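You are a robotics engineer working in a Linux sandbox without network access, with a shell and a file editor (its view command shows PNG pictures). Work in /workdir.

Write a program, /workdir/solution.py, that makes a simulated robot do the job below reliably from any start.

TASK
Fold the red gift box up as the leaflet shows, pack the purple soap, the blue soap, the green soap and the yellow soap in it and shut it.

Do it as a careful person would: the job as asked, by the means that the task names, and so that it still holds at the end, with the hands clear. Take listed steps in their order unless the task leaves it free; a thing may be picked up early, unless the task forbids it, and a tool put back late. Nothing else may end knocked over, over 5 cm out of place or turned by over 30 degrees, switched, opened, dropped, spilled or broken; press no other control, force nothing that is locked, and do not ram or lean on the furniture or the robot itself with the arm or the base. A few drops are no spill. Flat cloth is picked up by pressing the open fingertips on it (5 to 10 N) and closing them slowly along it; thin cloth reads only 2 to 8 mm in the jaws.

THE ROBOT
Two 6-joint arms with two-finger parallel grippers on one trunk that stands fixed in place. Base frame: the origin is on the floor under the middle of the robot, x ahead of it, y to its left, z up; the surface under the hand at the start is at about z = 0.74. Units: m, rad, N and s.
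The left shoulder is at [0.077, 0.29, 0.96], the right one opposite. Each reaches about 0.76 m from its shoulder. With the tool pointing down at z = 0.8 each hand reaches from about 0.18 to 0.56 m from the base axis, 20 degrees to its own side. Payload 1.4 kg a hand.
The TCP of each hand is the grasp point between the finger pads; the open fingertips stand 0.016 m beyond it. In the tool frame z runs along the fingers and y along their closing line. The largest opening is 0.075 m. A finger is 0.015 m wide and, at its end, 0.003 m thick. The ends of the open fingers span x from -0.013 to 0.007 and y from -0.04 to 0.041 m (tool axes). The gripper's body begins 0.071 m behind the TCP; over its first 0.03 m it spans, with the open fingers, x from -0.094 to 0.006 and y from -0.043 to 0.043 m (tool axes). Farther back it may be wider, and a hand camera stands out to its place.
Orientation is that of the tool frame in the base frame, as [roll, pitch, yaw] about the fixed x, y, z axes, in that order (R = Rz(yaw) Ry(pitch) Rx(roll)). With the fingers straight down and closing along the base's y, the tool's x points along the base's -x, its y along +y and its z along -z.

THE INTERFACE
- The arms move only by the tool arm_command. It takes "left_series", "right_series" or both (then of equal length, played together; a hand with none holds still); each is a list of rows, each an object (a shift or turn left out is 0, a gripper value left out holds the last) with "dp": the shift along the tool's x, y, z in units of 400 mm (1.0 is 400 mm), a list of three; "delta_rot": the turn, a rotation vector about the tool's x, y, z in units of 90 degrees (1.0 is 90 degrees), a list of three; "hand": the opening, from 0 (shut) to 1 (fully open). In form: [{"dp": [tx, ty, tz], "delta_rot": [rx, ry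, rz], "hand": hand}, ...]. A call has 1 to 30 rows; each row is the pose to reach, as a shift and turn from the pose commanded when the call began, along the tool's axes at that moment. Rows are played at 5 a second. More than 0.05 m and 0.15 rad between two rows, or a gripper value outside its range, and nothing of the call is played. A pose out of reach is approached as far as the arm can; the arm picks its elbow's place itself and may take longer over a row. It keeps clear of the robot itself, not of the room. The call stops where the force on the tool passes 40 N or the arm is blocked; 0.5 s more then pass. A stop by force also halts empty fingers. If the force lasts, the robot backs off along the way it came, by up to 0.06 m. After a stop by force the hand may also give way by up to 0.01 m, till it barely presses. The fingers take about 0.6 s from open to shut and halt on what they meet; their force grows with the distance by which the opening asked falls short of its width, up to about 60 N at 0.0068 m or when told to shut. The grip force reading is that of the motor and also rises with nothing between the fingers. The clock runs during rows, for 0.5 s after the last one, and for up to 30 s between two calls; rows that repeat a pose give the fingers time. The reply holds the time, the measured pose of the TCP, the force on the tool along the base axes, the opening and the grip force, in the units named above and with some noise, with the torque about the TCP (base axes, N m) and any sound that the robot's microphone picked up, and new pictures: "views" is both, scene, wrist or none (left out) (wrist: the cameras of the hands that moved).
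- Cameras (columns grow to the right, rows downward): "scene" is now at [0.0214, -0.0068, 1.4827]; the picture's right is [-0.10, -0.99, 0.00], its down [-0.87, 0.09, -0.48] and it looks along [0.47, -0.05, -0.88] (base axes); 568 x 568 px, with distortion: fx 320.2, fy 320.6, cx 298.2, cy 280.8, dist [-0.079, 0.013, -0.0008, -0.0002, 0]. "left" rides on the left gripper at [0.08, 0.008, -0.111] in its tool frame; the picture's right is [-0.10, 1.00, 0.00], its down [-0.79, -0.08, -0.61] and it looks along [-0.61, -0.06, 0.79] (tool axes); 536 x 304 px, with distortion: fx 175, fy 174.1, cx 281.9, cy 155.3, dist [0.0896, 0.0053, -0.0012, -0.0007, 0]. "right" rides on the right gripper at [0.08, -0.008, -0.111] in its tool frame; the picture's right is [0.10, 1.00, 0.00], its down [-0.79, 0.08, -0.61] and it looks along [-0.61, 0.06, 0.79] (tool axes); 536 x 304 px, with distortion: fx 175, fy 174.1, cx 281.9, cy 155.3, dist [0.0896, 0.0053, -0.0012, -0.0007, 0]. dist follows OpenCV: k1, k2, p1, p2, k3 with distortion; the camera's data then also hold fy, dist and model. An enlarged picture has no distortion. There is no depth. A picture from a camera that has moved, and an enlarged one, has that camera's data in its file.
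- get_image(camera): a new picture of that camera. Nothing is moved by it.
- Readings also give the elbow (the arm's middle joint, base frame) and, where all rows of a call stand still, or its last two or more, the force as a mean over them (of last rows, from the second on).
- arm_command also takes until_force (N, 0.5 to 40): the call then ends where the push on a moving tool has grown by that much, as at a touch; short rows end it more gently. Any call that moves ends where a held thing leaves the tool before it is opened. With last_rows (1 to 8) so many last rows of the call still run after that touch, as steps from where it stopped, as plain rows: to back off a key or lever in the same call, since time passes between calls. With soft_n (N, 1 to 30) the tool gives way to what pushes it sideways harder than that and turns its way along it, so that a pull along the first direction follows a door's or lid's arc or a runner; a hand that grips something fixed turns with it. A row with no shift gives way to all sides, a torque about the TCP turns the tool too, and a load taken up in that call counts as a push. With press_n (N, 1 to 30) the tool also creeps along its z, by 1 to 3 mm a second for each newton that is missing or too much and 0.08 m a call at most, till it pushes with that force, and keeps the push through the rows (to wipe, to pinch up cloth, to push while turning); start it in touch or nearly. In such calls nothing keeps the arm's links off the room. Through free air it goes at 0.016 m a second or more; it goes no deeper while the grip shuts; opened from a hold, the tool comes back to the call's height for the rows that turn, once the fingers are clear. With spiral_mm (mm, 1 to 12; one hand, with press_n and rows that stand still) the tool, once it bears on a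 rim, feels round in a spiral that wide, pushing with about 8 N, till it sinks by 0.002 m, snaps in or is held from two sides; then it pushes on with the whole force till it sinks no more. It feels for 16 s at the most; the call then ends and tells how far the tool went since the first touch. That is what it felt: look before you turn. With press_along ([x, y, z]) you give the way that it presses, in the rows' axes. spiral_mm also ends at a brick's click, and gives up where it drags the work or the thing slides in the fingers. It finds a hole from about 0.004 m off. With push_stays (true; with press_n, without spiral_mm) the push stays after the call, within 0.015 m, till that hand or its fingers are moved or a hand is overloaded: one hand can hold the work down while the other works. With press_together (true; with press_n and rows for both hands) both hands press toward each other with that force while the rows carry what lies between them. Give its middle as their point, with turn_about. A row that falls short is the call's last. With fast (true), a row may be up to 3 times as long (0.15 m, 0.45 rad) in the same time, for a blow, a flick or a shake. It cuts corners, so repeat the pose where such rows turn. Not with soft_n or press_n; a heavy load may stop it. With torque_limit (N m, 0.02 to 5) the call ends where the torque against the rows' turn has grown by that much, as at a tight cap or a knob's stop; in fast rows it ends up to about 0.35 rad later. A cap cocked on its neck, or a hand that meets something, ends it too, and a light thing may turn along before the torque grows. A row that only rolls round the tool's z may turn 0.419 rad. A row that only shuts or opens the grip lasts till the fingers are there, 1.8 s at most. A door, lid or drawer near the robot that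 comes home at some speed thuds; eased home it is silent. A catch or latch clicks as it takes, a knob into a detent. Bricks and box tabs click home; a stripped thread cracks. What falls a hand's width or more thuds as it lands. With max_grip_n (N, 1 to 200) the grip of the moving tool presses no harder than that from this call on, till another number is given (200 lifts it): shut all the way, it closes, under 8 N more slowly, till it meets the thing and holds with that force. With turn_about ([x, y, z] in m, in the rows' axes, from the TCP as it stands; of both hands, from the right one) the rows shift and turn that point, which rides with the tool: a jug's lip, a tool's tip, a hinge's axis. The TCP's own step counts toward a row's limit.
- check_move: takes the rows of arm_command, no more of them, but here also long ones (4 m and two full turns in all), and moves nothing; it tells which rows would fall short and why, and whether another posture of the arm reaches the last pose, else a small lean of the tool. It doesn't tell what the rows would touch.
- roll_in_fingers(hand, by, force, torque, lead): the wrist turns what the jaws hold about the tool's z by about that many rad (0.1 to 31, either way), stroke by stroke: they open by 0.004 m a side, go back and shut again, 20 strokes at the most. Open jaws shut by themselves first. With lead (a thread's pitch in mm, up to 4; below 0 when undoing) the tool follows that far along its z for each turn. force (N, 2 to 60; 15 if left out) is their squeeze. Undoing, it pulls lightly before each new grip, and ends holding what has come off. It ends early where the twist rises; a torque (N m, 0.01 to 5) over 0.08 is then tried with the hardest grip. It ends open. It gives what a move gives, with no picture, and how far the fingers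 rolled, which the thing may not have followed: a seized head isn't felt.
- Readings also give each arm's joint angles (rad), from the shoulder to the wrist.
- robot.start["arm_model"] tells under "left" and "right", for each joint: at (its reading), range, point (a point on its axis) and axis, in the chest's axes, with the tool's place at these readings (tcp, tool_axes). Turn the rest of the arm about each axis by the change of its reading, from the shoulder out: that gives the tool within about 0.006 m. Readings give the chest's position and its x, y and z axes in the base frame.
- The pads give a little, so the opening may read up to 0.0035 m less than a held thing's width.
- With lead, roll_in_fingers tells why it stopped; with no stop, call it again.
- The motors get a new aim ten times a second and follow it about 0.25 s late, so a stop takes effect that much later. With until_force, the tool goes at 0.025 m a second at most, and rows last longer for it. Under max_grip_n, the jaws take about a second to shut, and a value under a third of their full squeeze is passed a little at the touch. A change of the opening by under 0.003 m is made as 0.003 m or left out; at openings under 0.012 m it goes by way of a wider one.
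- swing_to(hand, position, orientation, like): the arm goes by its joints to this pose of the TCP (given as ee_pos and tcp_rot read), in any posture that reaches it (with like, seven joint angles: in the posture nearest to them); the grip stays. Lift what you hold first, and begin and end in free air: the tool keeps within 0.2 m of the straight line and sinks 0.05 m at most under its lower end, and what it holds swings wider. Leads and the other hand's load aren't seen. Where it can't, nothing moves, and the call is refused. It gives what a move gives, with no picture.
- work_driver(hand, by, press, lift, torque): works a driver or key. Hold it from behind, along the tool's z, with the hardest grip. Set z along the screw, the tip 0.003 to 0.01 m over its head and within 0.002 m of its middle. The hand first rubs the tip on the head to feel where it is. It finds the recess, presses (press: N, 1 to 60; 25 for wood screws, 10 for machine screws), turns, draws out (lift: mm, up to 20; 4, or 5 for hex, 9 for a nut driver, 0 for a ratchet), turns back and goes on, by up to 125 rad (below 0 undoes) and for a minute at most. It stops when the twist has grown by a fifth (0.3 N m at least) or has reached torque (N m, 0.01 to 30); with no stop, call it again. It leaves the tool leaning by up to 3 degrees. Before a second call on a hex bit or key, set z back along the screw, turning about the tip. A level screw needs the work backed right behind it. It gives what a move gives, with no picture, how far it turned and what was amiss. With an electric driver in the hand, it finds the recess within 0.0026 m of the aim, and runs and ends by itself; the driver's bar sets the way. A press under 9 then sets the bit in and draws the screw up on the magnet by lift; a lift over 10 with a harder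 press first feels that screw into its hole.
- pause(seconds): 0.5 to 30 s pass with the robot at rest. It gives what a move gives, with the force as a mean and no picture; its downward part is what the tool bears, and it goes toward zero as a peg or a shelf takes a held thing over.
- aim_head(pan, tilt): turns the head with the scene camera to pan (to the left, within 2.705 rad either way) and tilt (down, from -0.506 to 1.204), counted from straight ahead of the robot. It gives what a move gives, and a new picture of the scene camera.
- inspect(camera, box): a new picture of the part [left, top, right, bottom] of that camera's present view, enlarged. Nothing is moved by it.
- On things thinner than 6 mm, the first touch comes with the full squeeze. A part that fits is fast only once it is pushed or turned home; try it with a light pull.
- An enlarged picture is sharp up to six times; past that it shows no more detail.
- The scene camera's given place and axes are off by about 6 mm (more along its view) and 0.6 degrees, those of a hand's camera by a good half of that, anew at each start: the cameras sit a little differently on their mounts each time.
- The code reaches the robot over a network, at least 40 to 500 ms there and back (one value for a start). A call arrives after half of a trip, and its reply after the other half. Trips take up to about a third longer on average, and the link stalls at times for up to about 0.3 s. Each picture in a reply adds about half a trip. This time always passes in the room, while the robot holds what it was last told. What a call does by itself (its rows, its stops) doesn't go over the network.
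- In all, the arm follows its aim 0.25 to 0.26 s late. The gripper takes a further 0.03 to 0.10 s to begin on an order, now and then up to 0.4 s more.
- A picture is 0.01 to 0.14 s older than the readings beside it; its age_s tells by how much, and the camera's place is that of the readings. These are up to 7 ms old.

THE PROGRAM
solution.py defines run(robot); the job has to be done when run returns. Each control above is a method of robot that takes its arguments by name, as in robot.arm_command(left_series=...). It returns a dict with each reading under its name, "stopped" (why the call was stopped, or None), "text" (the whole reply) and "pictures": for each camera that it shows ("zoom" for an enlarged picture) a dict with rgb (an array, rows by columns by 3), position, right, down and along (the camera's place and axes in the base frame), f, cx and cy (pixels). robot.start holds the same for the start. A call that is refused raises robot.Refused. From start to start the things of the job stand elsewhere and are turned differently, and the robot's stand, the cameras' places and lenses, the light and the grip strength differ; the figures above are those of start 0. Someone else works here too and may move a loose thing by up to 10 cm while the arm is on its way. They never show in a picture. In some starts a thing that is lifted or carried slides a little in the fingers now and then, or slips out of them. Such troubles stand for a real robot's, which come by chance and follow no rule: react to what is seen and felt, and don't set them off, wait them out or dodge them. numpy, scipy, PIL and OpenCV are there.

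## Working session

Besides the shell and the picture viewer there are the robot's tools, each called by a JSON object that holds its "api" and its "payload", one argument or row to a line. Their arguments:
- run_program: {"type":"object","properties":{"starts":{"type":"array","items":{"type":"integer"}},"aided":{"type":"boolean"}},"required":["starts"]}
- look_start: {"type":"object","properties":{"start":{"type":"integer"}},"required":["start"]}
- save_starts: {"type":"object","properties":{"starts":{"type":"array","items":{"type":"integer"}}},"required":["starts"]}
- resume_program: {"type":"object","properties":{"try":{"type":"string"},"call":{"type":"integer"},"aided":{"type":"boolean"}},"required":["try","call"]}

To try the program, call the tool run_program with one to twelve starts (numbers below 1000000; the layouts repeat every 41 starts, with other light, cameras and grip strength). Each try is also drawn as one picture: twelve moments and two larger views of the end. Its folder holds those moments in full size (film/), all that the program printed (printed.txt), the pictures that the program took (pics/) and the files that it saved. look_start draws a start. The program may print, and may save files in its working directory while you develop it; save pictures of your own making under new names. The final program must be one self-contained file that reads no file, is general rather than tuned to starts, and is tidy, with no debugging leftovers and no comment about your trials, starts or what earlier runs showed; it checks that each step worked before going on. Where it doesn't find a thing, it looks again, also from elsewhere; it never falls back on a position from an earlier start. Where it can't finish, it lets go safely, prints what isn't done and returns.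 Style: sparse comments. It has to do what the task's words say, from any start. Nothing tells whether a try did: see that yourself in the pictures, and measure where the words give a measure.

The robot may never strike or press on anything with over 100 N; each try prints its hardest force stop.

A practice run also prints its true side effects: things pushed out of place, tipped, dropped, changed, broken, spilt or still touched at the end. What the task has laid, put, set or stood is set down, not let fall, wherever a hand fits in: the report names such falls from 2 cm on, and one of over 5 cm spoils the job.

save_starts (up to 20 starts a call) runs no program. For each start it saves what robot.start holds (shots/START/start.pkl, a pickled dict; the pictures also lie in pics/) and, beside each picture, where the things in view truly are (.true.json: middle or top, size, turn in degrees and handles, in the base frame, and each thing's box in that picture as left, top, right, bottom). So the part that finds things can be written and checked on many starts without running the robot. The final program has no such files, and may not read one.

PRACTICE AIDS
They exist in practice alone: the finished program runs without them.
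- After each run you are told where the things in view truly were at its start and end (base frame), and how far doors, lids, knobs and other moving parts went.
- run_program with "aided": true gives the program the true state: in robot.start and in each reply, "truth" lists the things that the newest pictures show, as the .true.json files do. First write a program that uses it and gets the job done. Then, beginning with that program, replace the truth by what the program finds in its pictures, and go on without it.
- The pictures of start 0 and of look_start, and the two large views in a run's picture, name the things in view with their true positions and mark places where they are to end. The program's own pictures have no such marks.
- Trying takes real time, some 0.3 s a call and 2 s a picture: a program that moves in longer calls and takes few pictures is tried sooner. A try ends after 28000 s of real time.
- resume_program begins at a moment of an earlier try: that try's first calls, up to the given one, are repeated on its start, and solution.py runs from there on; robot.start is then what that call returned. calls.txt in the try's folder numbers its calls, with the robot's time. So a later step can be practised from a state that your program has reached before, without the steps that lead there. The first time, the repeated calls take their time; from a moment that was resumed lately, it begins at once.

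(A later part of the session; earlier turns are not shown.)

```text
truly, parts that move: red gift box right front ear turns from 90 (shut) to 0 (open) degrees: -0 at the start, -77.7 to 146.2 on the way, 75.5 at the end; red gift box wall top turns from 90 (shut) to 0 (open) degrees: -0 at the start, -0 to -0 on the way, -0 at the end; red gift box front wall turns from 90 (shut) to 0 (open) degrees: -0 at the start, -0 to 0.4 on the way, 0.1 at the end; red gift box inner wall turns from 90 (shut) to 0 (open) degrees: 0 at the start, 0 to 0 on the way, -0 at the end; red gift box right side turns from 90 (shut) to 0 (open) degrees: 0 at the start, 0 to 160.9 on the way, 81.9 at the end; red gift box left front ear turns from 90 (shut) to 0 (open) degrees: -0 at the start, -71.7 to 0.2 on the way, -34.2 at the end; red gift box right back ear turns from 90 (shut) to 0 (open) degrees: 0 at the start, -77.7 to 0.3 on the way, -38.3 at the end; red gift box left side turns from 90 (shut) to 0 (open) degrees: 0 at the start, 0 to 159.4 on the way, 85 at the end
cal10 cal10 pkL(6) pkL(8) dra dra dra side+L=87 tow side-R=85 pkL(4) !199:slip pkL(192) pkL(7) fe+L boxmoved=-39 pkL(2) fe+L boxmoved=-39 fe+L=75 FAILED there is no way to fold the front ear- | n=250 clock=532 t=1060

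start 94: the program ran to its end; ended at 1917 s after 825 calls; force stops 5, the hardest at 42 N; side effects: none; picture: runs/093_start94/film.png
truly, at the start (base frame, m): red gift box middle [0.351, 0.117, 0.741], turned 156.0 degrees; soap middle [0.27, 0.339, 0.75], turned -143.0 degrees; red gift box inside top [0.351, 0.116, 0.743], turned 156.0 degrees; soap middle [0.396, 0.469, 0.75], turned -81.0 degrees; soap middle [0.555, 0.561, 0.75], turned -75.0 degrees; soap middle [0.308, 0.481, 0.75], turned 178.0 degrees; red gift box back wall middle [0.306, 0.016, 0.741], turned to -0.0 degrees (shut 90.0, open 0.0); red gift box lid middle [0.263, -0.08, 0.741], turned to -0.0 degrees (shut 90.0, open 0.0); red gift box right back ear middle [0.201, 0.064, 0.741], turned to 0.0 degrees (shut 90.0, open 0.0); red gift box right lid wing middle [0.165, -0.04, 0.741], turned to 0.0 degrees (shut 90.0, open 0.0); red gift box left back ear middle [0.412, -0.03, 0.741], turned to 0.0 degrees (shut 90.0, open 0.0); red gift box left lid wing middle [0.358, -0.126, 0.741], turned to 0.0 degrees (shut 90.0, open 0.0); red gift box right side middle [0.246, 0.165, 0.741], turned to 0.0 degrees (shut 90.0, open 0.0); red gift box right front ear middle [0.292, 0.267, 0.741], turned to -0.0 degrees (shut 90.0, open 0.0); red gift box lid flap middle [0.222, -0.172, 0.741], turned to 0.0 degrees (shut 90.0, open 0.0); red gift box left side middle [0.457, 0.07, 0.741], turned to 0.0 degrees (shut 90.0, open 0.0)
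truly, at the end (base frame, m): red gift box middle [0.299, -0.013, 0.741], turned -168.0 degrees; soap middle [0.268, -0.057, 0.753], turned -168.0 degrees; red gift box inside top [0.299, -0.014, 0.743], turned -168.0 degrees; soap middle [0.331, 0.021, 0.753], turned -167.0 degrees; soap middle [0.353, -0.04, 0.753], turned -168.0 degrees; soap middle [0.256, 0.005, 0.753], turned -168.0 degrees; red gift box right lid wing middle [0.233, -0.121, 0.859], turned to 92.4 degrees (shut 90.0, open 0.0); red gift box lid middle [0.321, -0.122, 0.858], turned to 49.4 degrees (shut 90.0, open 0.0); red gift box lid flap middle [0.316, -0.095, 0.944], turned to 68.9 degrees (shut 90.0, open 0.0); red gift box right back ear middle [0.252, -0.108, 0.766], turned to 88.5 degrees (shut 90.0, open 0.0); red gift box left lid wing middle [0.402, -0.086, 0.859], turned to 91.7 degrees (shut 90.0, open 0.0); red gift box back wall middle [0.319, -0.114, 0.759], turned to 46.4 degrees (shut 90.0, open 0.0); red gift box left back ear middle [0.378, -0.081, 0.765], turned to 90.4 degrees (shut 90.0, open 0.0); red gift box right side middle [0.209, -0.031, 0.766], turned to 88.9 degrees (shut 90.0, open 0.0); red gift box left side middle [0.388, 0.006, 0.766], turned to 91.4 degrees (shut 90.0, open 0.0)
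truly, parts that move: red gift box back wall turns from 90 (shut) to 0 (open) degrees: -0 at the start, -0.8 to 87.8 on the way, 46.4 at the end; red gift box lid turns from 90 (shut) to 0 (open) degrees: -0 at the start, -0.3 to 93.3 on the way, 49.4 at the end; red gift box right back ear turns from 90 (shut) to 0 (open) degrees: 0 at the start, -28.8 to 172 on the way, 88.5 at the end; red gift box right lid wing turns from 90 (shut) to 0 (open) degrees: 0 at the start, 0 to 172 on the way, 92.4 at the end; red gift box left back ear turns from 90 (shut) to 0 (open) degrees: 0 at the start, -51.1 to 172 on the way, 90.4 at the end; red gift box left lid wing turns from 90 (shut) to 0 (open) degrees: 0 at the start, 0 to 172 on the way, 91.7 at the end; red gift box right side turns from 90 (shut) to 0 (open) degrees: 0 at the start, 0 to 147 on the way, 88.9 at the end; red gift box right front ear turns from 90 (shut) to 0 (open) degrees: -0 at the start, -23.2 to 145.5 on the way, 89.6 at the end
cal10 cal9 pkL(4) side-L=85 tow tow side+L !115:stop=0 side+L=85 VIS[be+-29/-13] fe+L=77 VIS[be+-29/-13] tow VIS[be+-29/-13] fe-R=81 VIS[be+-29/-13] tow frontL=38,18,3 VIS[inner3/15] rollL prs !242:slip prs prs prs prs=52,53,67 tow rollL=53,52,66 rollL=53,51,65 tow rollL=53,51,65 tow VIS[fe+91/82] rollL=54,52,66 tow tow VIS[fe-95/82] tow VIS[fe-95/82] rollL=51,45,60 tow VIS[fe-94/82] rollL=50,48,62 tow !462:stop tow tow rollL=53,50,64 tow rollR prs prs !529:click, click !534:stop !535:the right fore=90,84,92 tow !538:the right fore !540:the right fore !541:the right fore !542:the right fore be+R=97 be-R=92 tow wing+R=93 tow wing-R=92 flapR=66 lidR !694:stop=22,0 backR !707:stop=1,38 backR=12,44 backR=22,45 PKL(1) PKL(7) PKL(10) PKL(10) PKL(1) tow shutR !814:stop FAILED the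 box is not to be seen as it should stand | n=824 clock=1907 t=2827

start 107: the program ran to its end; ended at 1444 s after 675 calls; force stops 2, the hardest at 42 N; side effects: none; picture: runs/093_start107/film.png
truly, at the start (base frame, m): red gift box middle [0.347, -0.042, 0.741], turned 146.0 degrees; soap middle [0.474, 0.14, 0.75], turned -123.0 degrees; red gift box inside top [0.346, -0.043, 0.743], turned 146.0 degrees; soap middle [0.534, 0.237, 0.75], turned 35.0 degrees; soap middle [0.627, -0.034, 0.75], turned 8.0 degrees; soap middle [0.656, 0.233, 0.75], turned 44.0 degrees; red gift box back wall middle [0.285, -0.134, 0.741], turned to -0.0 degrees (shut 90.0, open 0.0); red gift box right front ear middle [0.314, 0.116, 0.741], turned to -0.0 degrees (shut 90.0, open 0.0); red gift box left back ear middle [0.381, -0.198, 0.741], turned to 0.0 degrees (shut 90.0, open 0.0); red gift box left side middle [0.443, -0.107, 0.741], turned to 0.0 degrees (shut 90.0, open 0.0); red gift box right back ear middle [0.19, -0.069, 0.741], turned to 0.0 degrees (shut 90.0, open 0.0); red gift box right side middle [0.251, 0.023, 0.741], turned to 0.0 degrees (shut 90.0, open 0.0); red gift box lid middle [0.226, -0.221, 0.741], turned to 0.0 degrees (shut 90.0, open 0.0); red gift box inner wall middle [0.44, 0.095, 0.741], turned to 0.0 degrees (shut 90.0, open 0.0); red gift box wall top middle [0.424, 0.073, 0.741], turned to -0.0 degrees (shut 90.0, open 0.0); gift box leaflet middle [0.446, -0.32, 0.875], turned -134.0 degrees
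truly, at the end (base frame, m): soap middle [0.497, 0.131, 0.753], turned -29.0 degrees; red gift box right side middle [0.401, 0.228, 0.766], turned to 89.6 degrees (shut 90.0, open 0.0); red gift box right lid wing middle [0.404, 0.222, 0.768], turned to 92.6 degrees (shut 90.0, open 0.0); gift box leaflet middle [0.446, -0.32, 0.875], turned -134.0 degrees; red gift box right back ear middle [0.383, 0.143, 0.766], turned to 91.3 degrees (shut 90.0, open 0.0); red gift box wall top middle [0.522, 0.254, 0.79], turned to 74.4 degrees (shut 90.0, open 0.0); red gift box lid middle [0.477, 0.177, 0.787], turned to 93.0 degrees (shut 90.0, open 0.0); red gift box inner wall middle [0.52, 0.251, 0.768], turned to 104.5 degrees (shut 90.0, open 0.0); red gift box lid flap middle [0.518, 0.248, 0.765], turned to 87.0 degrees (shut 90.0, open 0.0); red gift box front wall middle [0.524, 0.257, 0.766], turned to 89.7 degrees (shut 90.0, open 0.0); red gift box back wall middle [0.437, 0.107, 0.766], turned to 88.6 degrees (shut 90.0, open 0.0); red gift box left lid wing middle [0.553, 0.136, 0.768], turned to 93.7 degrees (shut 90.0, open 0.0); red gift box left back ear middle [0.495, 0.078, 0.766], turned to 91.2 degrees (shut 90.0, open 0.0); red gift box left side middle [0.56, 0.136, 0.766], turned to 89.6 degrees (shut 90.0, open 0.0)
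truly, parts that move: red gift box back wall turns from 90 (shut) to 0 (open) degrees: -0 at the start, -0.3 to 91.5 on the way, 88.6 at the end; red gift box right front ear turns from 90 (shut) to 0 (open) degrees: -0 at the start, -16.3 to 142.5 on the way, 89.6 at the end; red gift box left back ear turns from 90 (shut) to 0 (open) degrees: 0 at the start, -77.9 to 172 on the way, 91.2 at the end; red gift box left side turns from 90 (shut) to 0 (open) degrees: 0 at the start, 0 to 160.9 on the way, 89.6 at the end; red gift box right back ear turns from 90 (shut) to 0 (open) degrees: 0 at the start, -23 to 172 on the way, 91.3 at the end; red gift box right side turns from 90 (shut) to 0 (open) degrees: 0 at the start, 0 to 144.5 on the way, 89.6 at the end; red gift box lid turns from 90 (shut) to 0 (open) degrees: 0 at the start, -0.3 to 93.5 on the way, 93 at the end; red gift box inner wall turns from 90 (shut) to 0 (open) degrees: 0 at the start, -0.2 to 121.6 on the way, 104.5 at the end
cal7 cal10 pkL(3) pkL(6) pkL(3) pkL(2) dra side+L !136:stop=83 side-R=90 fe+L=73 tow tow fe-R=79 tow frontL !242:slip !243:stop=1,8,1 frontL=43,14,2 rollL !281:slip prs prs prs prs prs=50,50,64 rollL !342:slip prs !350:click, click=92,80,89 be-R=100 tow be+R=91 wing+L=93 wing-R=95 flapR=67 lidR=32,2 backR=19,45 PKL(8) PKL(5) PKL(5) PKL(181) PKL(1) tow shutR=44,56,31 tow VIS[flap48/67] shutR=46,56,65 tow shutR=49,54,67 shutR=48,55,66 tow VIS[inner93/104 rim85/75] shutR=88,104,86 VIS[inner93/104 lid104/93 rim85/74] DONE | n=674 clock=1438 t=2036

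start 83: the program ran to its end; ended at 1465 s after 831 calls; force stops 0; side effects: none; picture: runs/093_start83/film.png
truly, at the start (base frame, m): red gift box middle [0.352, -0.116, 0.741], turned 126.0 degrees; soap middle [0.656, 0.167, 0.75], turned -65.0 degrees; red gift box inside top [0.35, -0.117, 0.743], turned 126.0 degrees; soap middle [0.594, -0.001, 0.75], turned 103.0 degrees; soap middle [0.475, 0.075, 0.75], turned 126.0 degrees; soap middle [0.55, 0.132, 0.75], turned 176.0 degrees; red gift box back wall middle [0.262, -0.181, 0.741], turned to -0.0 degrees (shut 90.0, open 0.0); red gift box right front ear middle [0.374, 0.044, 0.741], turned to -0.0 degrees (shut 90.0, open 0.0); red gift box right back ear middle [0.194, -0.088, 0.741], turned to 0.0 degrees (shut 90.0, open 0.0); red gift box right side middle [0.283, -0.023, 0.741], turned to 0.0 degrees (shut 90.0, open 0.0); red gift box left back ear middle [0.331, -0.274, 0.741], turned to 0.0 degrees (shut 90.0, open 0.0); red gift box left side middle [0.42, -0.209, 0.741], turned to 0.0 degrees (shut 90.0, open 0.0); red gift box lid middle [0.177, -0.244, 0.741], turned to 0.0 degrees (shut 90.0, open 0.0); gift box leaflet middle [0.478, -0.348, 0.875], turned -135.0 degrees; red gift box front wall middle [0.441, -0.05, 0.741], turned to -0.0 degrees (shut 90.0, open 0.0); red gift box right lid wing middle [0.112, -0.16, 0.741], turned to 0.0 degrees (shut 90.0, open 0.0)
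truly, at the end (base frame, m): red gift box middle [0.422, -0.03, 0.741], turned 88.0 degrees; soap middle [0.603, 0.094, 0.75], turned -22.0 degrees; red gift box inside top [0.42, -0.03, 0.743], turned 88.0 degrees; soap middle [0.594, -0.001, 0.75], turned 103.0 degrees; soap middle [0.492, 0.205, 0.75], turned -168.0 degrees; gift box leaflet middle [0.478, -0.348, 0.875], turned -135.0 degrees; red gift box left back ear middle [0.312, -0.132, 0.766], turned to -32.5 degrees (shut 90.0, open 0.0); red gift box left side middle [0.419, -0.121, 0.766], turned to 91.5 degrees (shut 90.0, open 0.0); red gift box left lid wing middle [0.199, -0.128, 0.742], turned to 1.1 degrees (shut 90.0, open 0.0); red gift box left front ear middle [0.503, -0.094, 0.765], turned to 89.6 degrees (shut 90.0, open 0.0); red gift box right side middle [0.425, 0.061, 0.766], turned to 91.5 degrees (shut 90.0, open 0.0); red gift box back wall middle [0.311, -0.026, 0.742], turned to 0.1 degrees (shut 90.0, open 0.0); red gift box wall top middle [0.505, -0.033, 0.789], turned to 92.8 degrees (shut 90.0, open 0.0); red gift box lid middle [0.206, -0.023, 0.742], turned to -0.1 degrees (shut 90.0, open 0.0); red gift box inner wall middle [0.501, -0.033, 0.766], turned to 86.4 degrees (shut 90.0, open 0.0); red gift box front wall middle [0.509, -0.033, 0.766], turned to 89.4 degrees (shut 90.0, open 0.0)
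truly, parts that move: red gift box back wall turns from 90 (shut) to 0 (open) degrees: -0 at the start, -5.5 to 0.3 on the way, 0.1 at the end; red gift box right front ear turns from 90 (shut) to 0 (open) degrees: -0 at the start, -68.6 to 146.2 on the way, 89.6 at the end; red gift box right back ear turns from 90 (shut) to 0 (open) degrees: 0 at the start, -75.1 to 0.1 on the way, -35.5 at the end; red gift box right side turns from 90 (shut) to 0 (open) degrees: 0 at the start, 0 to 160 on the way, 91.5 at the end; red gift box left back ear turns from 90 (shut) to 0 (open) degrees: 0 at the start, -77.9 to 0.1 on the way, -32.5 at the end; red gift box left side turns from 90 (shut) to 0 (open) degrees: 0 at the start, 0 to 160.9 on the way, 91.5 at the end; red gift box lid turns from 90 (shut) to 0 (open) degrees: 0 at the start, -0.4 to 0.2 on the way, -0.1 at the end; red gift box front wall turns from 90 (shut) to 0 (open) degrees: -0 at the start, -0.2 to 90.5 on the way, 89.4 at the end
cal9 cal7 pkL(7) pkL(9) pkL(4) side+L=87 tow side-R=86 fe+L=75 tow fe-R=82 tow frontL=38,15,2 rollL !255:slip prs !263:click, click=91,53,67 rollR prs prs prs prs prs=92,55,69 rollL prs prs prs prs prs=92,57,70 rollL prs prs prs prs prs=91,56,69 VIS[fe-80/90 rim56/90] rollR prs prs prs prs prs=90,55,69 rollL prs prs prs prs prs=92,54,67 VIS[fe-81/90] tow VIS[fe+80/90] tow VIS[fe+79/90] tow VIS[fe+80/90] tow VIS[fe+79/90] rollL prs prs prs prs prs=90,62,74 VIS[fe+79/90] tow !654:slip VIS[fe-80/90] tow tow rollL prs prs prs prs prs=90,59,72 VIS[fe-80/90] tow tow tow VIS[rim59/92] tow VIS[rim59/92] tow tow tow VIS[rim60/92] tow rollR prs prs prs prs prs=91,60,72 VIS[rim60/93] FAILED the inner does not stay folded | n=830 clock=1458 t=2180

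start 84: the program ran to its end; ended at 939 s after 505 calls; force stops 0; side effects: none; picture: runs/093_start84/film.png
truly, at the start (base frame, m): red gift box middle [0.364, -0.026, 0.741], turned 133.0 degrees; soap middle [0.656, 0.247, 0.75], turned 21.0 degrees; red gift box inside top [0.363, -0.027, 0.743], turned 133.0 degrees; soap middle [0.522, 0.199, 0.75], turned -76.0 degrees; soap middle [0.697, 0.113, 0.75], turned -1.0 degrees; soap middle [0.617, -0.026, 0.75], turned 98.0 degrees; red gift box back wall middle [0.283, -0.101, 0.741], turned to -0.0 degrees (shut 90.0, open 0.0); red gift box left back ear middle [0.362, -0.185, 0.741], turned to 0.0 degrees (shut 90.0, open 0.0); red gift box lid middle [0.206, -0.173, 0.741], turned to 0.0 degrees (shut 90.0, open 0.0); red gift box left side middle [0.443, -0.111, 0.741], turned to 0.0 degrees (shut 90.0, open 0.0); red gift box left lid wing middle [0.275, -0.252, 0.741], turned to 0.0 degrees (shut 90.0, open 0.0); red gift box right back ear middle [0.205, -0.016, 0.741], turned to 0.0 degrees (shut 90.0, open 0.0); red gift box right side middle [0.286, 0.059, 0.741], turned to 0.0 degrees (shut 90.0, open 0.0); red gift box right lid wing middle [0.132, -0.097, 0.741], turned to 0.0 degrees (shut 90.0, open 0.0); red gift box front wall middle [0.446, 0.049, 0.741], turned to -0.0 degrees (shut 90.0, open 0.0); gift box leaflet middle [0.503, -0.326, 0.875], turned -135.0 degrees
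truly, at the end (base frame, m): red gift box middle [0.502, 0.121, 0.741], turned 151.0 degrees; soap middle [0.521, 0.067, 0.753], turned -30.0 degrees; red gift box inside top [0.501, 0.119, 0.743], turned 151.0 degrees; soap middle [0.446, 0.106, 0.753], turned -34.0 degrees; soap middle [0.551, 0.124, 0.753], turned -31.0 degrees; soap middle [0.48, 0.164, 0.753], turned 151.0 degrees; red gift box right front ear middle [0.488, 0.224, 0.766], turned to 89.6 degrees (shut 90.0, open 0.0); red gift box right side middle [0.422, 0.166, 0.766], turned to 89.6 degrees (shut 90.0, open 0.0); red gift box right lid wing middle [0.424, 0.159, 0.767], turned to 90.2 degrees (shut 90.0, open 0.0); red gift box wall top middle [0.543, 0.194, 0.79], turned to 83.2 degrees (shut 90.0, open 0.0); gift box leaflet middle [0.503, -0.326, 0.875], turned -135.0 degrees; red gift box front wall middle [0.544, 0.196, 0.766], turned to 89.4 degrees (shut 90.0, open 0.0); red gift box inner wall middle [0.541, 0.19, 0.767], turned to 95.9 degrees (shut 90.0, open 0.0); red gift box lid flap middle [0.538, 0.186, 0.763], turned to 85.0 degrees (shut 90.0, open 0.0); red gift box lid middle [0.498, 0.115, 0.786], turned to 94.7 degrees (shut 90.0, open 0.0); red gift box right back ear middle [0.404, 0.08, 0.766], turned to 89.7 degrees (shut 90.0, open 0.0)
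truly, parts that move: red gift box back wall turns from 90 (shut) to 0 (open) degrees: -0 at the start, -0.5 to 87.5 on the way, 87.5 at the end; red gift box left back ear turns from 90 (shut) to 0 (open) degrees: 0 at the start, -76.6 to 172 on the way, 98.7 at the end; red gift box lid turns from 90 (shut) to 0 (open) degrees: 0 at the start, -0.1 to 94.7 on the way, 94.7 at the end; red gift box left side turns from 90 (shut) to 0 (open) degrees: 0 at the start, 0 to 160.6 on the way, 89.6 at the end; red gift box left lid wing turns from 90 (shut) to 0 (open) degrees: 0 at the start, 0 to 172 on the way, 89.8 at the end; red gift box right back ear turns from 90 (shut) to 0 (open) degrees: 0 at the start, -68 to 172 on the way, 89.7 at the end; red gift box right side turns from 90 (shut) to 0 (open) degrees: 0 at the start, 0 to 157.8 on the way, 89.6 at the end; red gift box right lid wing turns from 90 (shut) to 0 (open) degrees: 0 at the start, 0 to 172 on the way, 90.2 at the end
cal10 cal10 !62:slip pkL(308) pkL(13) pkL(7) side-R=85 tow side+L=85 fe+L=77 tow fe-R=80 tow frontL=38,15,2 VIS[inner2/18 rim15/1] tow VIS[inner2/18] rollL !244:slip !245:slip !246:slip prs !254:click, click=88,85,93 be-R=100 tow be+R=90 wing+L=60 wing+L=92 wing-R=90 flapR=65 lidR=34,0 backR=23,42 PKL(1) PKL(2) PKL(4) soapgone PKL(279) PKL(1) shutR=87,103,86 DONE | n=504 clock=935 t=1491

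start 87: the program ran to its end; ended at 1110 s after 523 calls; force stops 0; side effects: none; picture: runs/093_start87/film.png
truly, at the start (base frame, m): red gift box middle [0.352, -0.183, 0.741], turned 134.0 degrees; soap middle [0.482, 0.021, 0.75], turned 120.0 degrees; red gift box inside top [0.351, -0.185, 0.743], turned 134.0 degrees; soap middle [0.623, 0.136, 0.75], turned -1.0 degrees; soap middle [0.57, -0.072, 0.75], turned 142.0 degrees; soap middle [0.638, -0.167, 0.75], turned 55.0 degrees; red gift box left side middle [0.432, -0.267, 0.741], turned to 0.0 degrees (shut 90.0, open 0.0); red gift box left back ear middle [0.352, -0.343, 0.741], turned to 0.0 degrees (shut 90.0, open 0.0); red gift box back wall middle [0.272, -0.26, 0.741], turned to -0.0 degrees (shut 90.0, open 0.0); red gift box left front ear middle [0.513, -0.189, 0.741], turned to -0.0 degrees (shut 90.0, open 0.0); red gift box front wall middle [0.432, -0.107, 0.741], turned to -0.0 degrees (shut 90.0, open 0.0); gift box leaflet middle [0.503, -0.467, 0.875], turned -135.0 degrees; red gift box right side middle [0.272, -0.1, 0.741], turned to 0.0 degrees (shut 90.0, open 0.0); red gift box wall top middle [0.452, -0.088, 0.741], turned to -0.0 degrees (shut 90.0, open 0.0); red gift box left lid wing middle [0.266, -0.411, 0.741], turned to 0.0 degrees (shut 90.0, open 0.0); red gift box lid middle [0.196, -0.333, 0.741], turned to 0.0 degrees (shut 90.0, open 0.0)
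truly, at the end (base frame, m): red gift box middle [0.612, -0.162, 0.742], turned 85.0 degrees; soap middle [0.498, -0.093, 0.757], turned 175.0 degrees; red gift box inside top [0.61, -0.162, 0.743], turned 85.0 degrees; soap middle [0.623, 0.136, 0.75], turned -1.0 degrees; soap middle [0.261, -0.161, 0.75], turned 89.0 degrees; soap middle [0.262, -0.27, 0.75], turned -70.0 degrees; red gift box lid flap middle [0.319, -0.137, 0.81], turned to 61.5 degrees (shut 90.0, open 0.0); red gift box left lid wing middle [0.395, -0.23, 0.785], turned to 91.5 degrees (shut 90.0, open 0.0); red gift box lid middle [0.4, -0.144, 0.766], turned to 18.7 degrees (shut 90.0, open 0.0); gift box leaflet middle [0.51, -0.468, 0.875], turned -136.0 degrees; red gift box left back ear middle [0.524, -0.219, 0.766], turned to 91.2 degrees (shut 90.0, open 0.0); red gift box right lid wing middle [0.409, -0.041, 0.776], turned to 30.4 degrees (shut 90.0, open 0.0); red gift box back wall middle [0.502, -0.152, 0.742], turned to -1.3 degrees (shut 90.0, open 0.0)
truly, parts that move: red gift box left side turns from 90 (shut) to 0 (open) degrees: 0 at the start, 0 to 156.6 on the way, 90 at the end; red gift box left back ear turns from 90 (shut) to 0 (open) degrees: 0 at the start, -64.3 to 172 on the way, 91.2 at the end; red gift box back wall turns from 90 (shut) to 0 (open) degrees: -0 at the start, -1.3 to 0.2 on the way, -1.3 at the end; red gift box left front ear turns from 90 (shut) to 0 (open) degrees: -0 at the start, -61 to 145 on the way, 89.6 at the end; red gift box front wall turns from 90 (shut) to 0 (open) degrees: -0 at the start, -0.2 to 90.5 on the way, 89.4 at the end; red gift box right side turns from 90 (shut) to 0 (open) degrees: 0 at the start, 0 to 161.4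 on the way, 89.1 at the end; red gift box wall top turns from 90 (shut) to 0 (open) degrees: -0 at the start, -0 to 88.7 on the way, 87.3 at the end; red gift box left lid wing turns from 90 (shut) to 0 (open) degrees: 0 at the start, 0 to 172 on the way, 91.5 at the end
cal10 cal10 pkR(1) side-R=86 pkL(5) tow side+L=93 fe+L=76 fe-R=73 tow frontL=40,18,3 rollL !227:slip prs prs prs !250:click, click=90,84,92 pkR(2) be-R=92 tow pkR(4) be+L=100 pkR(3) pkR(3) wing+L=16 wing+L=94 wing-R=92 pkR(3) flapL=62 pkR(7) lidL boxmoved=0,1 lidL=30,2 pkR(3) FAILED there is no way to fold the back | n=522 clock=1078 t=1734

start 90: the program ran to its end; ended at 1069 s after 599 calls; force stops 1, the hardest at 41 N; side effects: none; picture: runs/093_start90/film.png
truly, at the start (base frame, m): red gift box middle [0.326, -0.212, 0.741], turned 121.0 degrees; soap middle [0.64, 0.171, 0.75], turned -104.0 degrees; red gift box inside top [0.325, -0.213, 0.743], turned 121.0 degrees; soap middle [0.516, -0.014, 0.75], turned -117.0 degrees; soap middle [0.606, -0.173, 0.75], turned 16.0 degrees; soap middle [0.502, 0.113, 0.75], turned 51.0 degrees; red gift box front wall middle [0.421, -0.155, 0.741], turned to -0.0 degrees (shut 90.0, open 0.0); red gift box wall top middle [0.445, -0.141, 0.741], turned to -0.0 degrees (shut 90.0, open 0.0); red gift box right side middle [0.267, -0.113, 0.741], turned to 0.0 degrees (shut 90.0, open 0.0); red gift box left side middle [0.386, -0.312, 0.741], turned to 0.0 degrees (shut 90.0, open 0.0); red gift box right front ear middle [0.363, -0.056, 0.741], turned to -0.0 degrees (shut 90.0, open 0.0); red gift box inner wall middle [0.468, -0.128, 0.741], turned to 0.0 degrees (shut 90.0, open 0.0); red gift box back wall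 middle [0.231, -0.269, 0.741], turned to -0.0 degrees (shut 90.0, open 0.0); red gift box left front ear middle [0.482, -0.254, 0.741], turned to -0.0 degrees (shut 90.0, open 0.0); red gift box right back ear middle [0.173, -0.17, 0.741], turned to 0.0 degrees (shut 90.0, open 0.0); red gift box left back ear middle [0.291, -0.368, 0.741], turned to 0.0 degrees (shut 90.0, open 0.0)
truly, at the end (base frame, m): red gift box middle [0.47, 0.073, 0.741], turned 145.0 degrees; soap middle [0.514, 0.071, 0.753], turned -32.0 degrees; red gift box inside top [0.469, 0.072, 0.743], turned 145.0 degrees; soap middle [0.414, 0.063, 0.753], turned -36.0 degrees; soap middle [0.45, 0.117, 0.753], turned -35.0 degrees; soap middle [0.479, 0.018, 0.753], turned -35.0 degrees; gift box leaflet middle [0.476, -0.426, 0.875], turned -134.0 degrees; red gift box back wall middle [0.42, 0.001, 0.766], turned to 87.8 degrees (shut 90.0, open 0.0)
truly, parts that move: red gift box front wall turns from 90 (shut) to 0 (open) degrees: -0 at the start, -0.2 to 90.7 on the way, 89.4 at the end; red gift box wall top turns from 90 (shut) to 0 (open) degrees: -0 at the start, -0 to 89.6 on the way, 86.4 at the end; red gift box right side turns from 90 (shut) to 0 (open) degrees: 0 at the start, 0 to 154.1 on the way, 89.6 at the end; red gift box left side turns from 90 (shut) to 0 (open) degrees: 0 at the start, 0 to 157.2 on the way, 89.6 at the end; red gift box right front ear turns from 90 (shut) to 0 (open) degrees: -0 at the start, -47.9 to 151.2 on the way, 89.6 at the end; red gift box inner wall turns from 90 (shut) to 0 (open) degrees: 0 at the start, -0.1 to 122.5 on the way, 92.7 at the end; red gift box back wall turns from 90 (shut) to 0 (open) degrees: -0 at the start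, -0.8 to 90 on the way, 87.8 at the end; red gift box left front ear turns from 90 (shut) to 0 (open) degrees: -0 at the start, -61.4 to 156.1 on the way, 89.6 at the end
cal8 cal10 pkL(2) pkR(3) draw(29) pkL(1) pkL(2) !108:slip pkL(44) pkL(4) dra side+L=25 side+L=88 side-R=83 fe+L=77 tow fe-R=81 tow frontL=39,16,2 VIS[inner2/15] rollL !303:stop=47,36,34 rollL !318:slip prs !324:click, click=89,80,89 be-R=99 tow be+R=90 wing+L=56 wing+L=101 tow wing-R=89 flapR=59 lidR=33,0 backR=19,44 PKL(3) PKL(1) PKR(2) PKL(3) shutR=87,99,86 DONE | n=598 clock=1065 t=1471

start 91: the program ran to its end; ended at 801 s after 361 calls; force stops 0; side effects: none; picture: runs/093_start91/film.png
truly, at the start (base frame, m): red gift box middle [0.312, -0.211, 0.741], turned 134.0 degrees; soap middle [0.439, -0.004, 0.75], turned 66.0 degrees; red gift box inside top [0.311, -0.213, 0.743], turned 134.0 degrees; soap middle [0.507, 0.053, 0.75], turned -39.0 degrees; soap middle [0.56, -0.1, 0.75], turned 132.0 degrees; soap middle [0.632, 0.061, 0.75], turned -78.0 degrees; red gift box left side middle [0.393, -0.294, 0.741], turned to 0.0 degrees (shut 90.0, open 0.0); red gift box front wall middle [0.392, -0.134, 0.741], turned to -0.0 degrees (shut 90.0, open 0.0); red gift box right front ear middle [0.313, -0.05, 0.741], turned to -0.0 degrees (shut 90.0, open 0.0); red gift box back wall middle [0.233, -0.289, 0.741], turned to -0.0 degrees (shut 90.0, open 0.0); red gift box wall top middle [0.411, -0.115, 0.741], turned to -0.0 degrees (shut 90.0, open 0.0); red gift box right side middle [0.232, -0.128, 0.741], turned to 0.0 degrees (shut 90.0, open 0.0); red gift box left front ear middle [0.474, -0.216, 0.741], turned to -0.0 degrees (shut 90.0, open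 0.0); red gift box left back ear middle [0.314, -0.371, 0.741], turned to 0.0 degrees (shut 90.0, open 0.0); red gift box inner wall middle [0.431, -0.096, 0.741], turned to 0.0 degrees (shut 90.0, open 0.0); gift box leaflet middle [0.432, -0.467, 0.875], turned -135.0 degrees
truly, at the end (base frame, m): red gift box middle [0.512, -0.15, 0.741], turned 89.0 degrees; soap middle [0.636, -0.048, 0.75], turned 125.0 degrees; red gift box inside top [0.51, -0.15, 0.743], turned 89.0 degrees; soap middle [0.272, -0.219, 0.753], turned -68.0 degrees; soap middle [0.273, -0.333, 0.75], turned -74.0 degrees; soap middle [0.693, 0.062, 0.75], turned -22.0 degrees; gift box leaflet middle [0.436, -0.471, 0.875], turned -135.0 degrees; red gift box left lid wing middle [0.291, -0.253, 0.741], turned to -0.0 degrees (shut 90.0, open 0.0); red gift box left back ear middle [0.433, -0.215, 0.766], turned to 101.0 degrees (shut 90.0, open 0.0); red gift box left side middle [0.511, -0.242, 0.766], turned to 89.3 degrees (shut 90.0, open 0.0); red gift box lid middle [0.295, -0.148, 0.741], turned to -0.0 degrees (shut 90.0, open 0.0); red gift box back wall middle [0.401, -0.149, 0.741], turned to 0.0 degrees (shut 90.0, open 0.0); red gift box right back ear middle [0.434, -0.084, 0.766], turned to 99.3 degrees (shut 90.0, open 0.0); red gift box wall top middle [0.595, -0.151, 0.79], turned to 87.7 degrees (shut 90.0, open 0.0); red gift box inner wall middle [0.591, -0.151, 0.766], turned to 91.5 degrees (shut 90.0, open 0.0); red gift box front wall middle [0.598, -0.151, 0.766], turned to 89.4 degrees (shut 90.0, open 0.0)
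truly, parts that move: red gift box left side turns from 90 (shut) to 0 (open) degrees: 0 at the start, 0 to 156.7 on the way, 89.3 at the end; red gift box front wall turns from 90 (shut) to 0 (open) degrees: -0 at the start, -0.2 to 91.7 on the way, 89.4 at the end; red gift box right front ear turns from 90 (shut) to 0 (open) degrees: -0 at the start, -24.4 to 145.8 on the way, 89.6 at the end; red gift box back wall turns from 90 (shut) to 0 (open) degrees: -0 at the start, -0.3 to 0.2 on the way, 0 at the end; red gift box wall top turns from 90 (shut) to 0 (open) degrees: -0 at the start, -0 to 88.5 on the way, 87.7 at the end; red gift box right side turns from 90 (shut) to 0 (open) degrees: 0 at the start, 0 to 147.3 on the way, 89 at the end; red gift box left front ear turns from 90 (shut) to 0 (open) degrees: -0 at the start, -59.9 to 158.3 on the way, 89.6 at the end; red gift box left back ear turns from 90 (shut) to 0 (open) degrees: 0 at the start, -64.7 to 172 on the way, 101 at the end
cal10 cal10 pkL(4) pkR(3) pkL(3) side+L=86 VIS[be+-31/-14] pkL(3) side-R=86 VIS[be+-31/-14] fe+L=78 VIS[be+-31/-14] tow VIS[be+-31/-14] fe-R=84 VIS[be+-31/-14] pkL(5) tow VIS[be+-32/-14] frontL=40,18,3 VIS[be+-30/-14] rollL !260:slip prs !267:slip !270:click, click=90,78,87 be-R=101 pkL(5) tow be+L=98 pkL(3) pkL(3) FAILED there is no way to fold the wing+ | n=360 clock=773 t=1281
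```

```bash
cd /workdir; cat /tmp/dry_b.txt | grep -v " OK " ; grep -c OK /tmp/dry_b.txt; cat dev/lg.sh; cat src/i_plan.py
```

```text
17 p0L p2L p1L drag[120,90] s T s f p3L FAILED there is no way to fold the front ear- | 104 81s
27
#!/bin/bash
# dev/lg.sh RUN FROM TO : condensed log between call numbers
awk -v a=$2 -v b=$3 '{n=0; if ($1 ~ /^[0-9]+$/) n=$1; else if ($1=="CK"||$1=="box"||$1=="!") n=$2; if (n>0) cur=n} cur>=a && cur<=b' /workdir/runs/$1*/log.txt | grep -v "^## VIS" | sed 's/ x\[0 0 0\]//; s/ L\[0 0 0\]//; s/ t=[0-9]* clock=[0-9]*//; s/^ *//; s/  */ /g; s/ t-\?[01]\b//g; s/ d \[ \?-\?[01]\. -\?[01]\.\]//; s/(the readings.*//; s/front [0-9/]* rim [0-9/]* inner [0-9/]* side+ [0-9/]* fe+ [89][0-9/]* //' | cut -c1-${4:-190}
AMPLE, GOOD = 15, 5
BULK = np.r_[N_FINGERS - 4, N_FINGERS + np.array([1, 7, 9, 10]), N_HAND + np.array([0, 2, 4, 6])]


def loads_at(place, loads):
    return np.concatenate([loads[..., :3] @ place[:3, :3].T, loads[..., 3:] @ place[:3, :3].T], -1)


def in_reach(rig, hand, path, place, steps):
    """The ways of a path that the hand can reach: their numbers, merits, postures and postures to ask for."""
    arm = rig.arm[hand]
    poses = place @ path.poses[:, steps]
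    q = arm.solve(poses)
    off_edge = np.where(poses[..., 2, 3] < TABLE + 0.012, rig.room.depth(poses[..., :3, 3]) / MM - 8, 99)
    merit = np.minimum(path.spare, np.minimum(leeway(arm.asked(q)), off_edge).min(1))
    ways = np.flatnonzero(merit > 0)
    q = q[ways]
    asked = q + give(hand, q, loads_at(place, path.loads[ways][:, steps]))
    strain = np.linalg.norm((arm.at(asked) - poses[ways])[..., :3, 3], axis=-1)
    # A tightly folded arm reads its force badly.
    unfolded = np.where(path.loads[ways][:, steps, 2] < -10, (2.7 - q[..., 2]) * 25, 99)
    ease = np.minimum.reduce([leeway(arm.asked(asked)), (0.095 - strain) * 500, unfolded])
    return ways, np.minimum(merit[ways], ease.min(1)), q, asked


def in_the_clear(rig, hand, path, place, steps, most, soaps, moving=()):
    """The best of those ways, rated also for what the arm might run into, with their spheres."""
    ways, merit, q, asked = in_reach(rig, hand, path, place, steps)
    wrist = links(hand, q)[0] @ np.r_[WRIST, 1]
    near = np.minimum(distances(wrist[..., :3], rig.room.fixtures + ROBOT_BLOCKS).min(1) / MM - 40, merit)
    best = np.argsort(-np.minimum(near, AMPLE) - 0.3 * path.liking[ways])[:most]
    best = best[near[best] > 0]
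    ways, merit = ways[best], merit[best]
    true, asked = (spheres(hand, p[best], path.openings[steps]) for p in (q, asked))
    spare = np.minimum.reduce([rig.room.off_fixtures(true), off_itself(true), off_itself(asked) + 0.003])
    if soaps:
        spare = np.minimum(spare, 2 * off_things(true, soaps, False))
    for i, step in enumerate(steps):
        arm = true[:, i, N_HAND:] - place[:3, 3]
        blocks = [TOP] + path.boxes[step].blocks(moving)
        spare[:, i] = np.minimum(spare[:, i], (distances(arm @ place[:3, :3], blocks) - LINK_RADII - 0.008).min(-1))
    merit = np.minimum(merit, spare.min(1) / MM)
    return tuple(v[merit > 0] for v in (ways, merit, true, asked))


def box_fits(room, corners, place):
    """Millimetres between the box and the fixtures, or by which it is safely on the table."""
    clear = distances(apply(place, corners), room.fixtures + ROBOT_BLOCKS[1:]).min() / MM
    return min(clear, room.depth(place[:3, 3]) / MM - 75)


def best_pair(liking, merit, arms, i, j, rounds):
    """Of the pairs of ways i and j, the best once the room between the arms is counted in."""
    (true_a, asked_a), (true_b, asked_b) = arms
    merit = np.minimum(merit, apart(asked_a[:, :, BULK][i], RADII[BULK], asked_b[:, :, BULK][j], RADII[BULK]).min(1) / MM - 11)
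    order = np.argsort(-(merit + liking))
    order, best = order[merit[order] > 0], (-9, 0)
    for k in np.array_split(order[:20 * rounds], rounds):
        if not len(k) or merit[k[0]] + liking[k[0]] < best[0] + 1:
            break
        for P, Q, margin in ((true_a, true_b, 8), (asked_a, asked_b, 5)):
            merit[k] = np.minimum(merit[k], apart(P[i[k]], RADII, Q[j[k]], RADII).min(1) / MM - margin)
        best = max(best, max(zip(np.where(merit[k] > 0, merit[k] + liking[k], -9), k)))
    return best


def best_way(rig, job, place, soaps=(), thorough=False):
    """Score, working hand, and the numbers of its way and of the helper's."""
    best = (-9, None, 0, 0)
    limit = min(AMPLE, box_fits(rig.room, job.corners, place))
    steps = np.union1d(spaced(len(job.work.boxes), 24), job.keys) if thorough else job.keys
    care = 3 if thorough else 1
    for hand in SIDE if limit > 0 else ():
        a, merit_a, *arm_a = in_the_clear(rig, hand, job.work, place, steps, 30 * care, soaps, job.moving)
        if not len(a) or (np.minimum(merit_a, limit) + job.work.liking[a]).max() < best[0]:
            continue
        b, merit_b, *arm_b = in_the_clear(rig, OTHER[hand], job.helper, place, steps, 80 * care, soaps)
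        i, j = np.nonzero(np.abs(job.work.line[a, None] - job.helper.line[b]) < 0.025)
        liking = job.work.liking[a[i]] + job.helper.liking[b[j]]
        merit = np.minimum(np.minimum(merit_a[i], merit_b[j]), limit)
        keep = np.argsort(-(merit + liking))[:900 * care]
        i, j = i[keep], j[keep]
        score, k = best_pair(liking[keep], merit[keep], (arm_a, arm_b), i, j, 4 * care ** 2)
        if score > best[0]:
            best = (score, hand, a[i[k]], b[j[k]])
    return best


def places_around(room, box, turnable):
    """Places for the box on a grid over the table, and what it costs to get there."""
    start = apply(inv(room.edge), box.T[:3, 3])
    square = np.arctan2(-room.edge[1, 0], -room.edge[0, 0])
    square += np.pi * (abs(wrap(box.yaw - square)) > np.pi / 2)
    yaws = square + np.arange(-45, 46, 11.25) * DEG if turnable else [box.yaw]
    depth, along, yaw = every(np.arange(0.095, 0.31, 0.025), start[1] + np.arange(-8, 9) * 0.045, yaws)
    places = pose(apply(room.edge, np.c_[depth, along, 0 * depth]) * [1, 1, 0], turn(yaw[:, None] * UP))
    cost = np.hypot(depth - start[0], along - start[1]) / 0.06 + np.abs(wrap(yaw - box.yaw)) / 0.5
    near = np.linalg.norm(places[:, :2, 3] - [0.25, 0], axis=1) < 0.48
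    return places[near], cost[near]


def find_place(rig, jobs, box, soaps=(), allowed=None):
    """The place that suits the next job, and as many as can be of those after it."""
    places, cost = places_around(rig.room, box, can_turn(box))
    value = np.full(len(places), -99.0)
    for k in np.argsort(cost):
        if cost[k] > 10 + 3 * min(len(jobs) - 1, 3) - value.max():
            break
        if allowed and not allowed(places[k]):
            continue
        score = best_way(rig, jobs[0], places[k], soaps)[0]
        value[k] = min(score, 10) - cost[k] - 20 * (score < 0)
        for job in jobs[1:4] if score > 4 and value[k] + 9 > value.max() else ():
            if best_way(rig, job, places[k], soaps)[0] < GOOD + 1:
                break
            value[k] += 3
    best = (-99, None)
    for k in np.argsort(-value)[:12]:
        if value[k] < max(best[0], -25):
            break
        quick, sure = (min(best_way(rig, jobs[0], places[k], soaps, thorough)[0], 10) for thorough in (False, True))
        if sure > 0 and value[k] + sure - quick > best[0]:
            best = (value[k] + sure - quick, places[k])
    return best[1]


def can_turn(box):
    return any(55 < box.angles[name] < 110 for name in ("side+", "side-"))
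```

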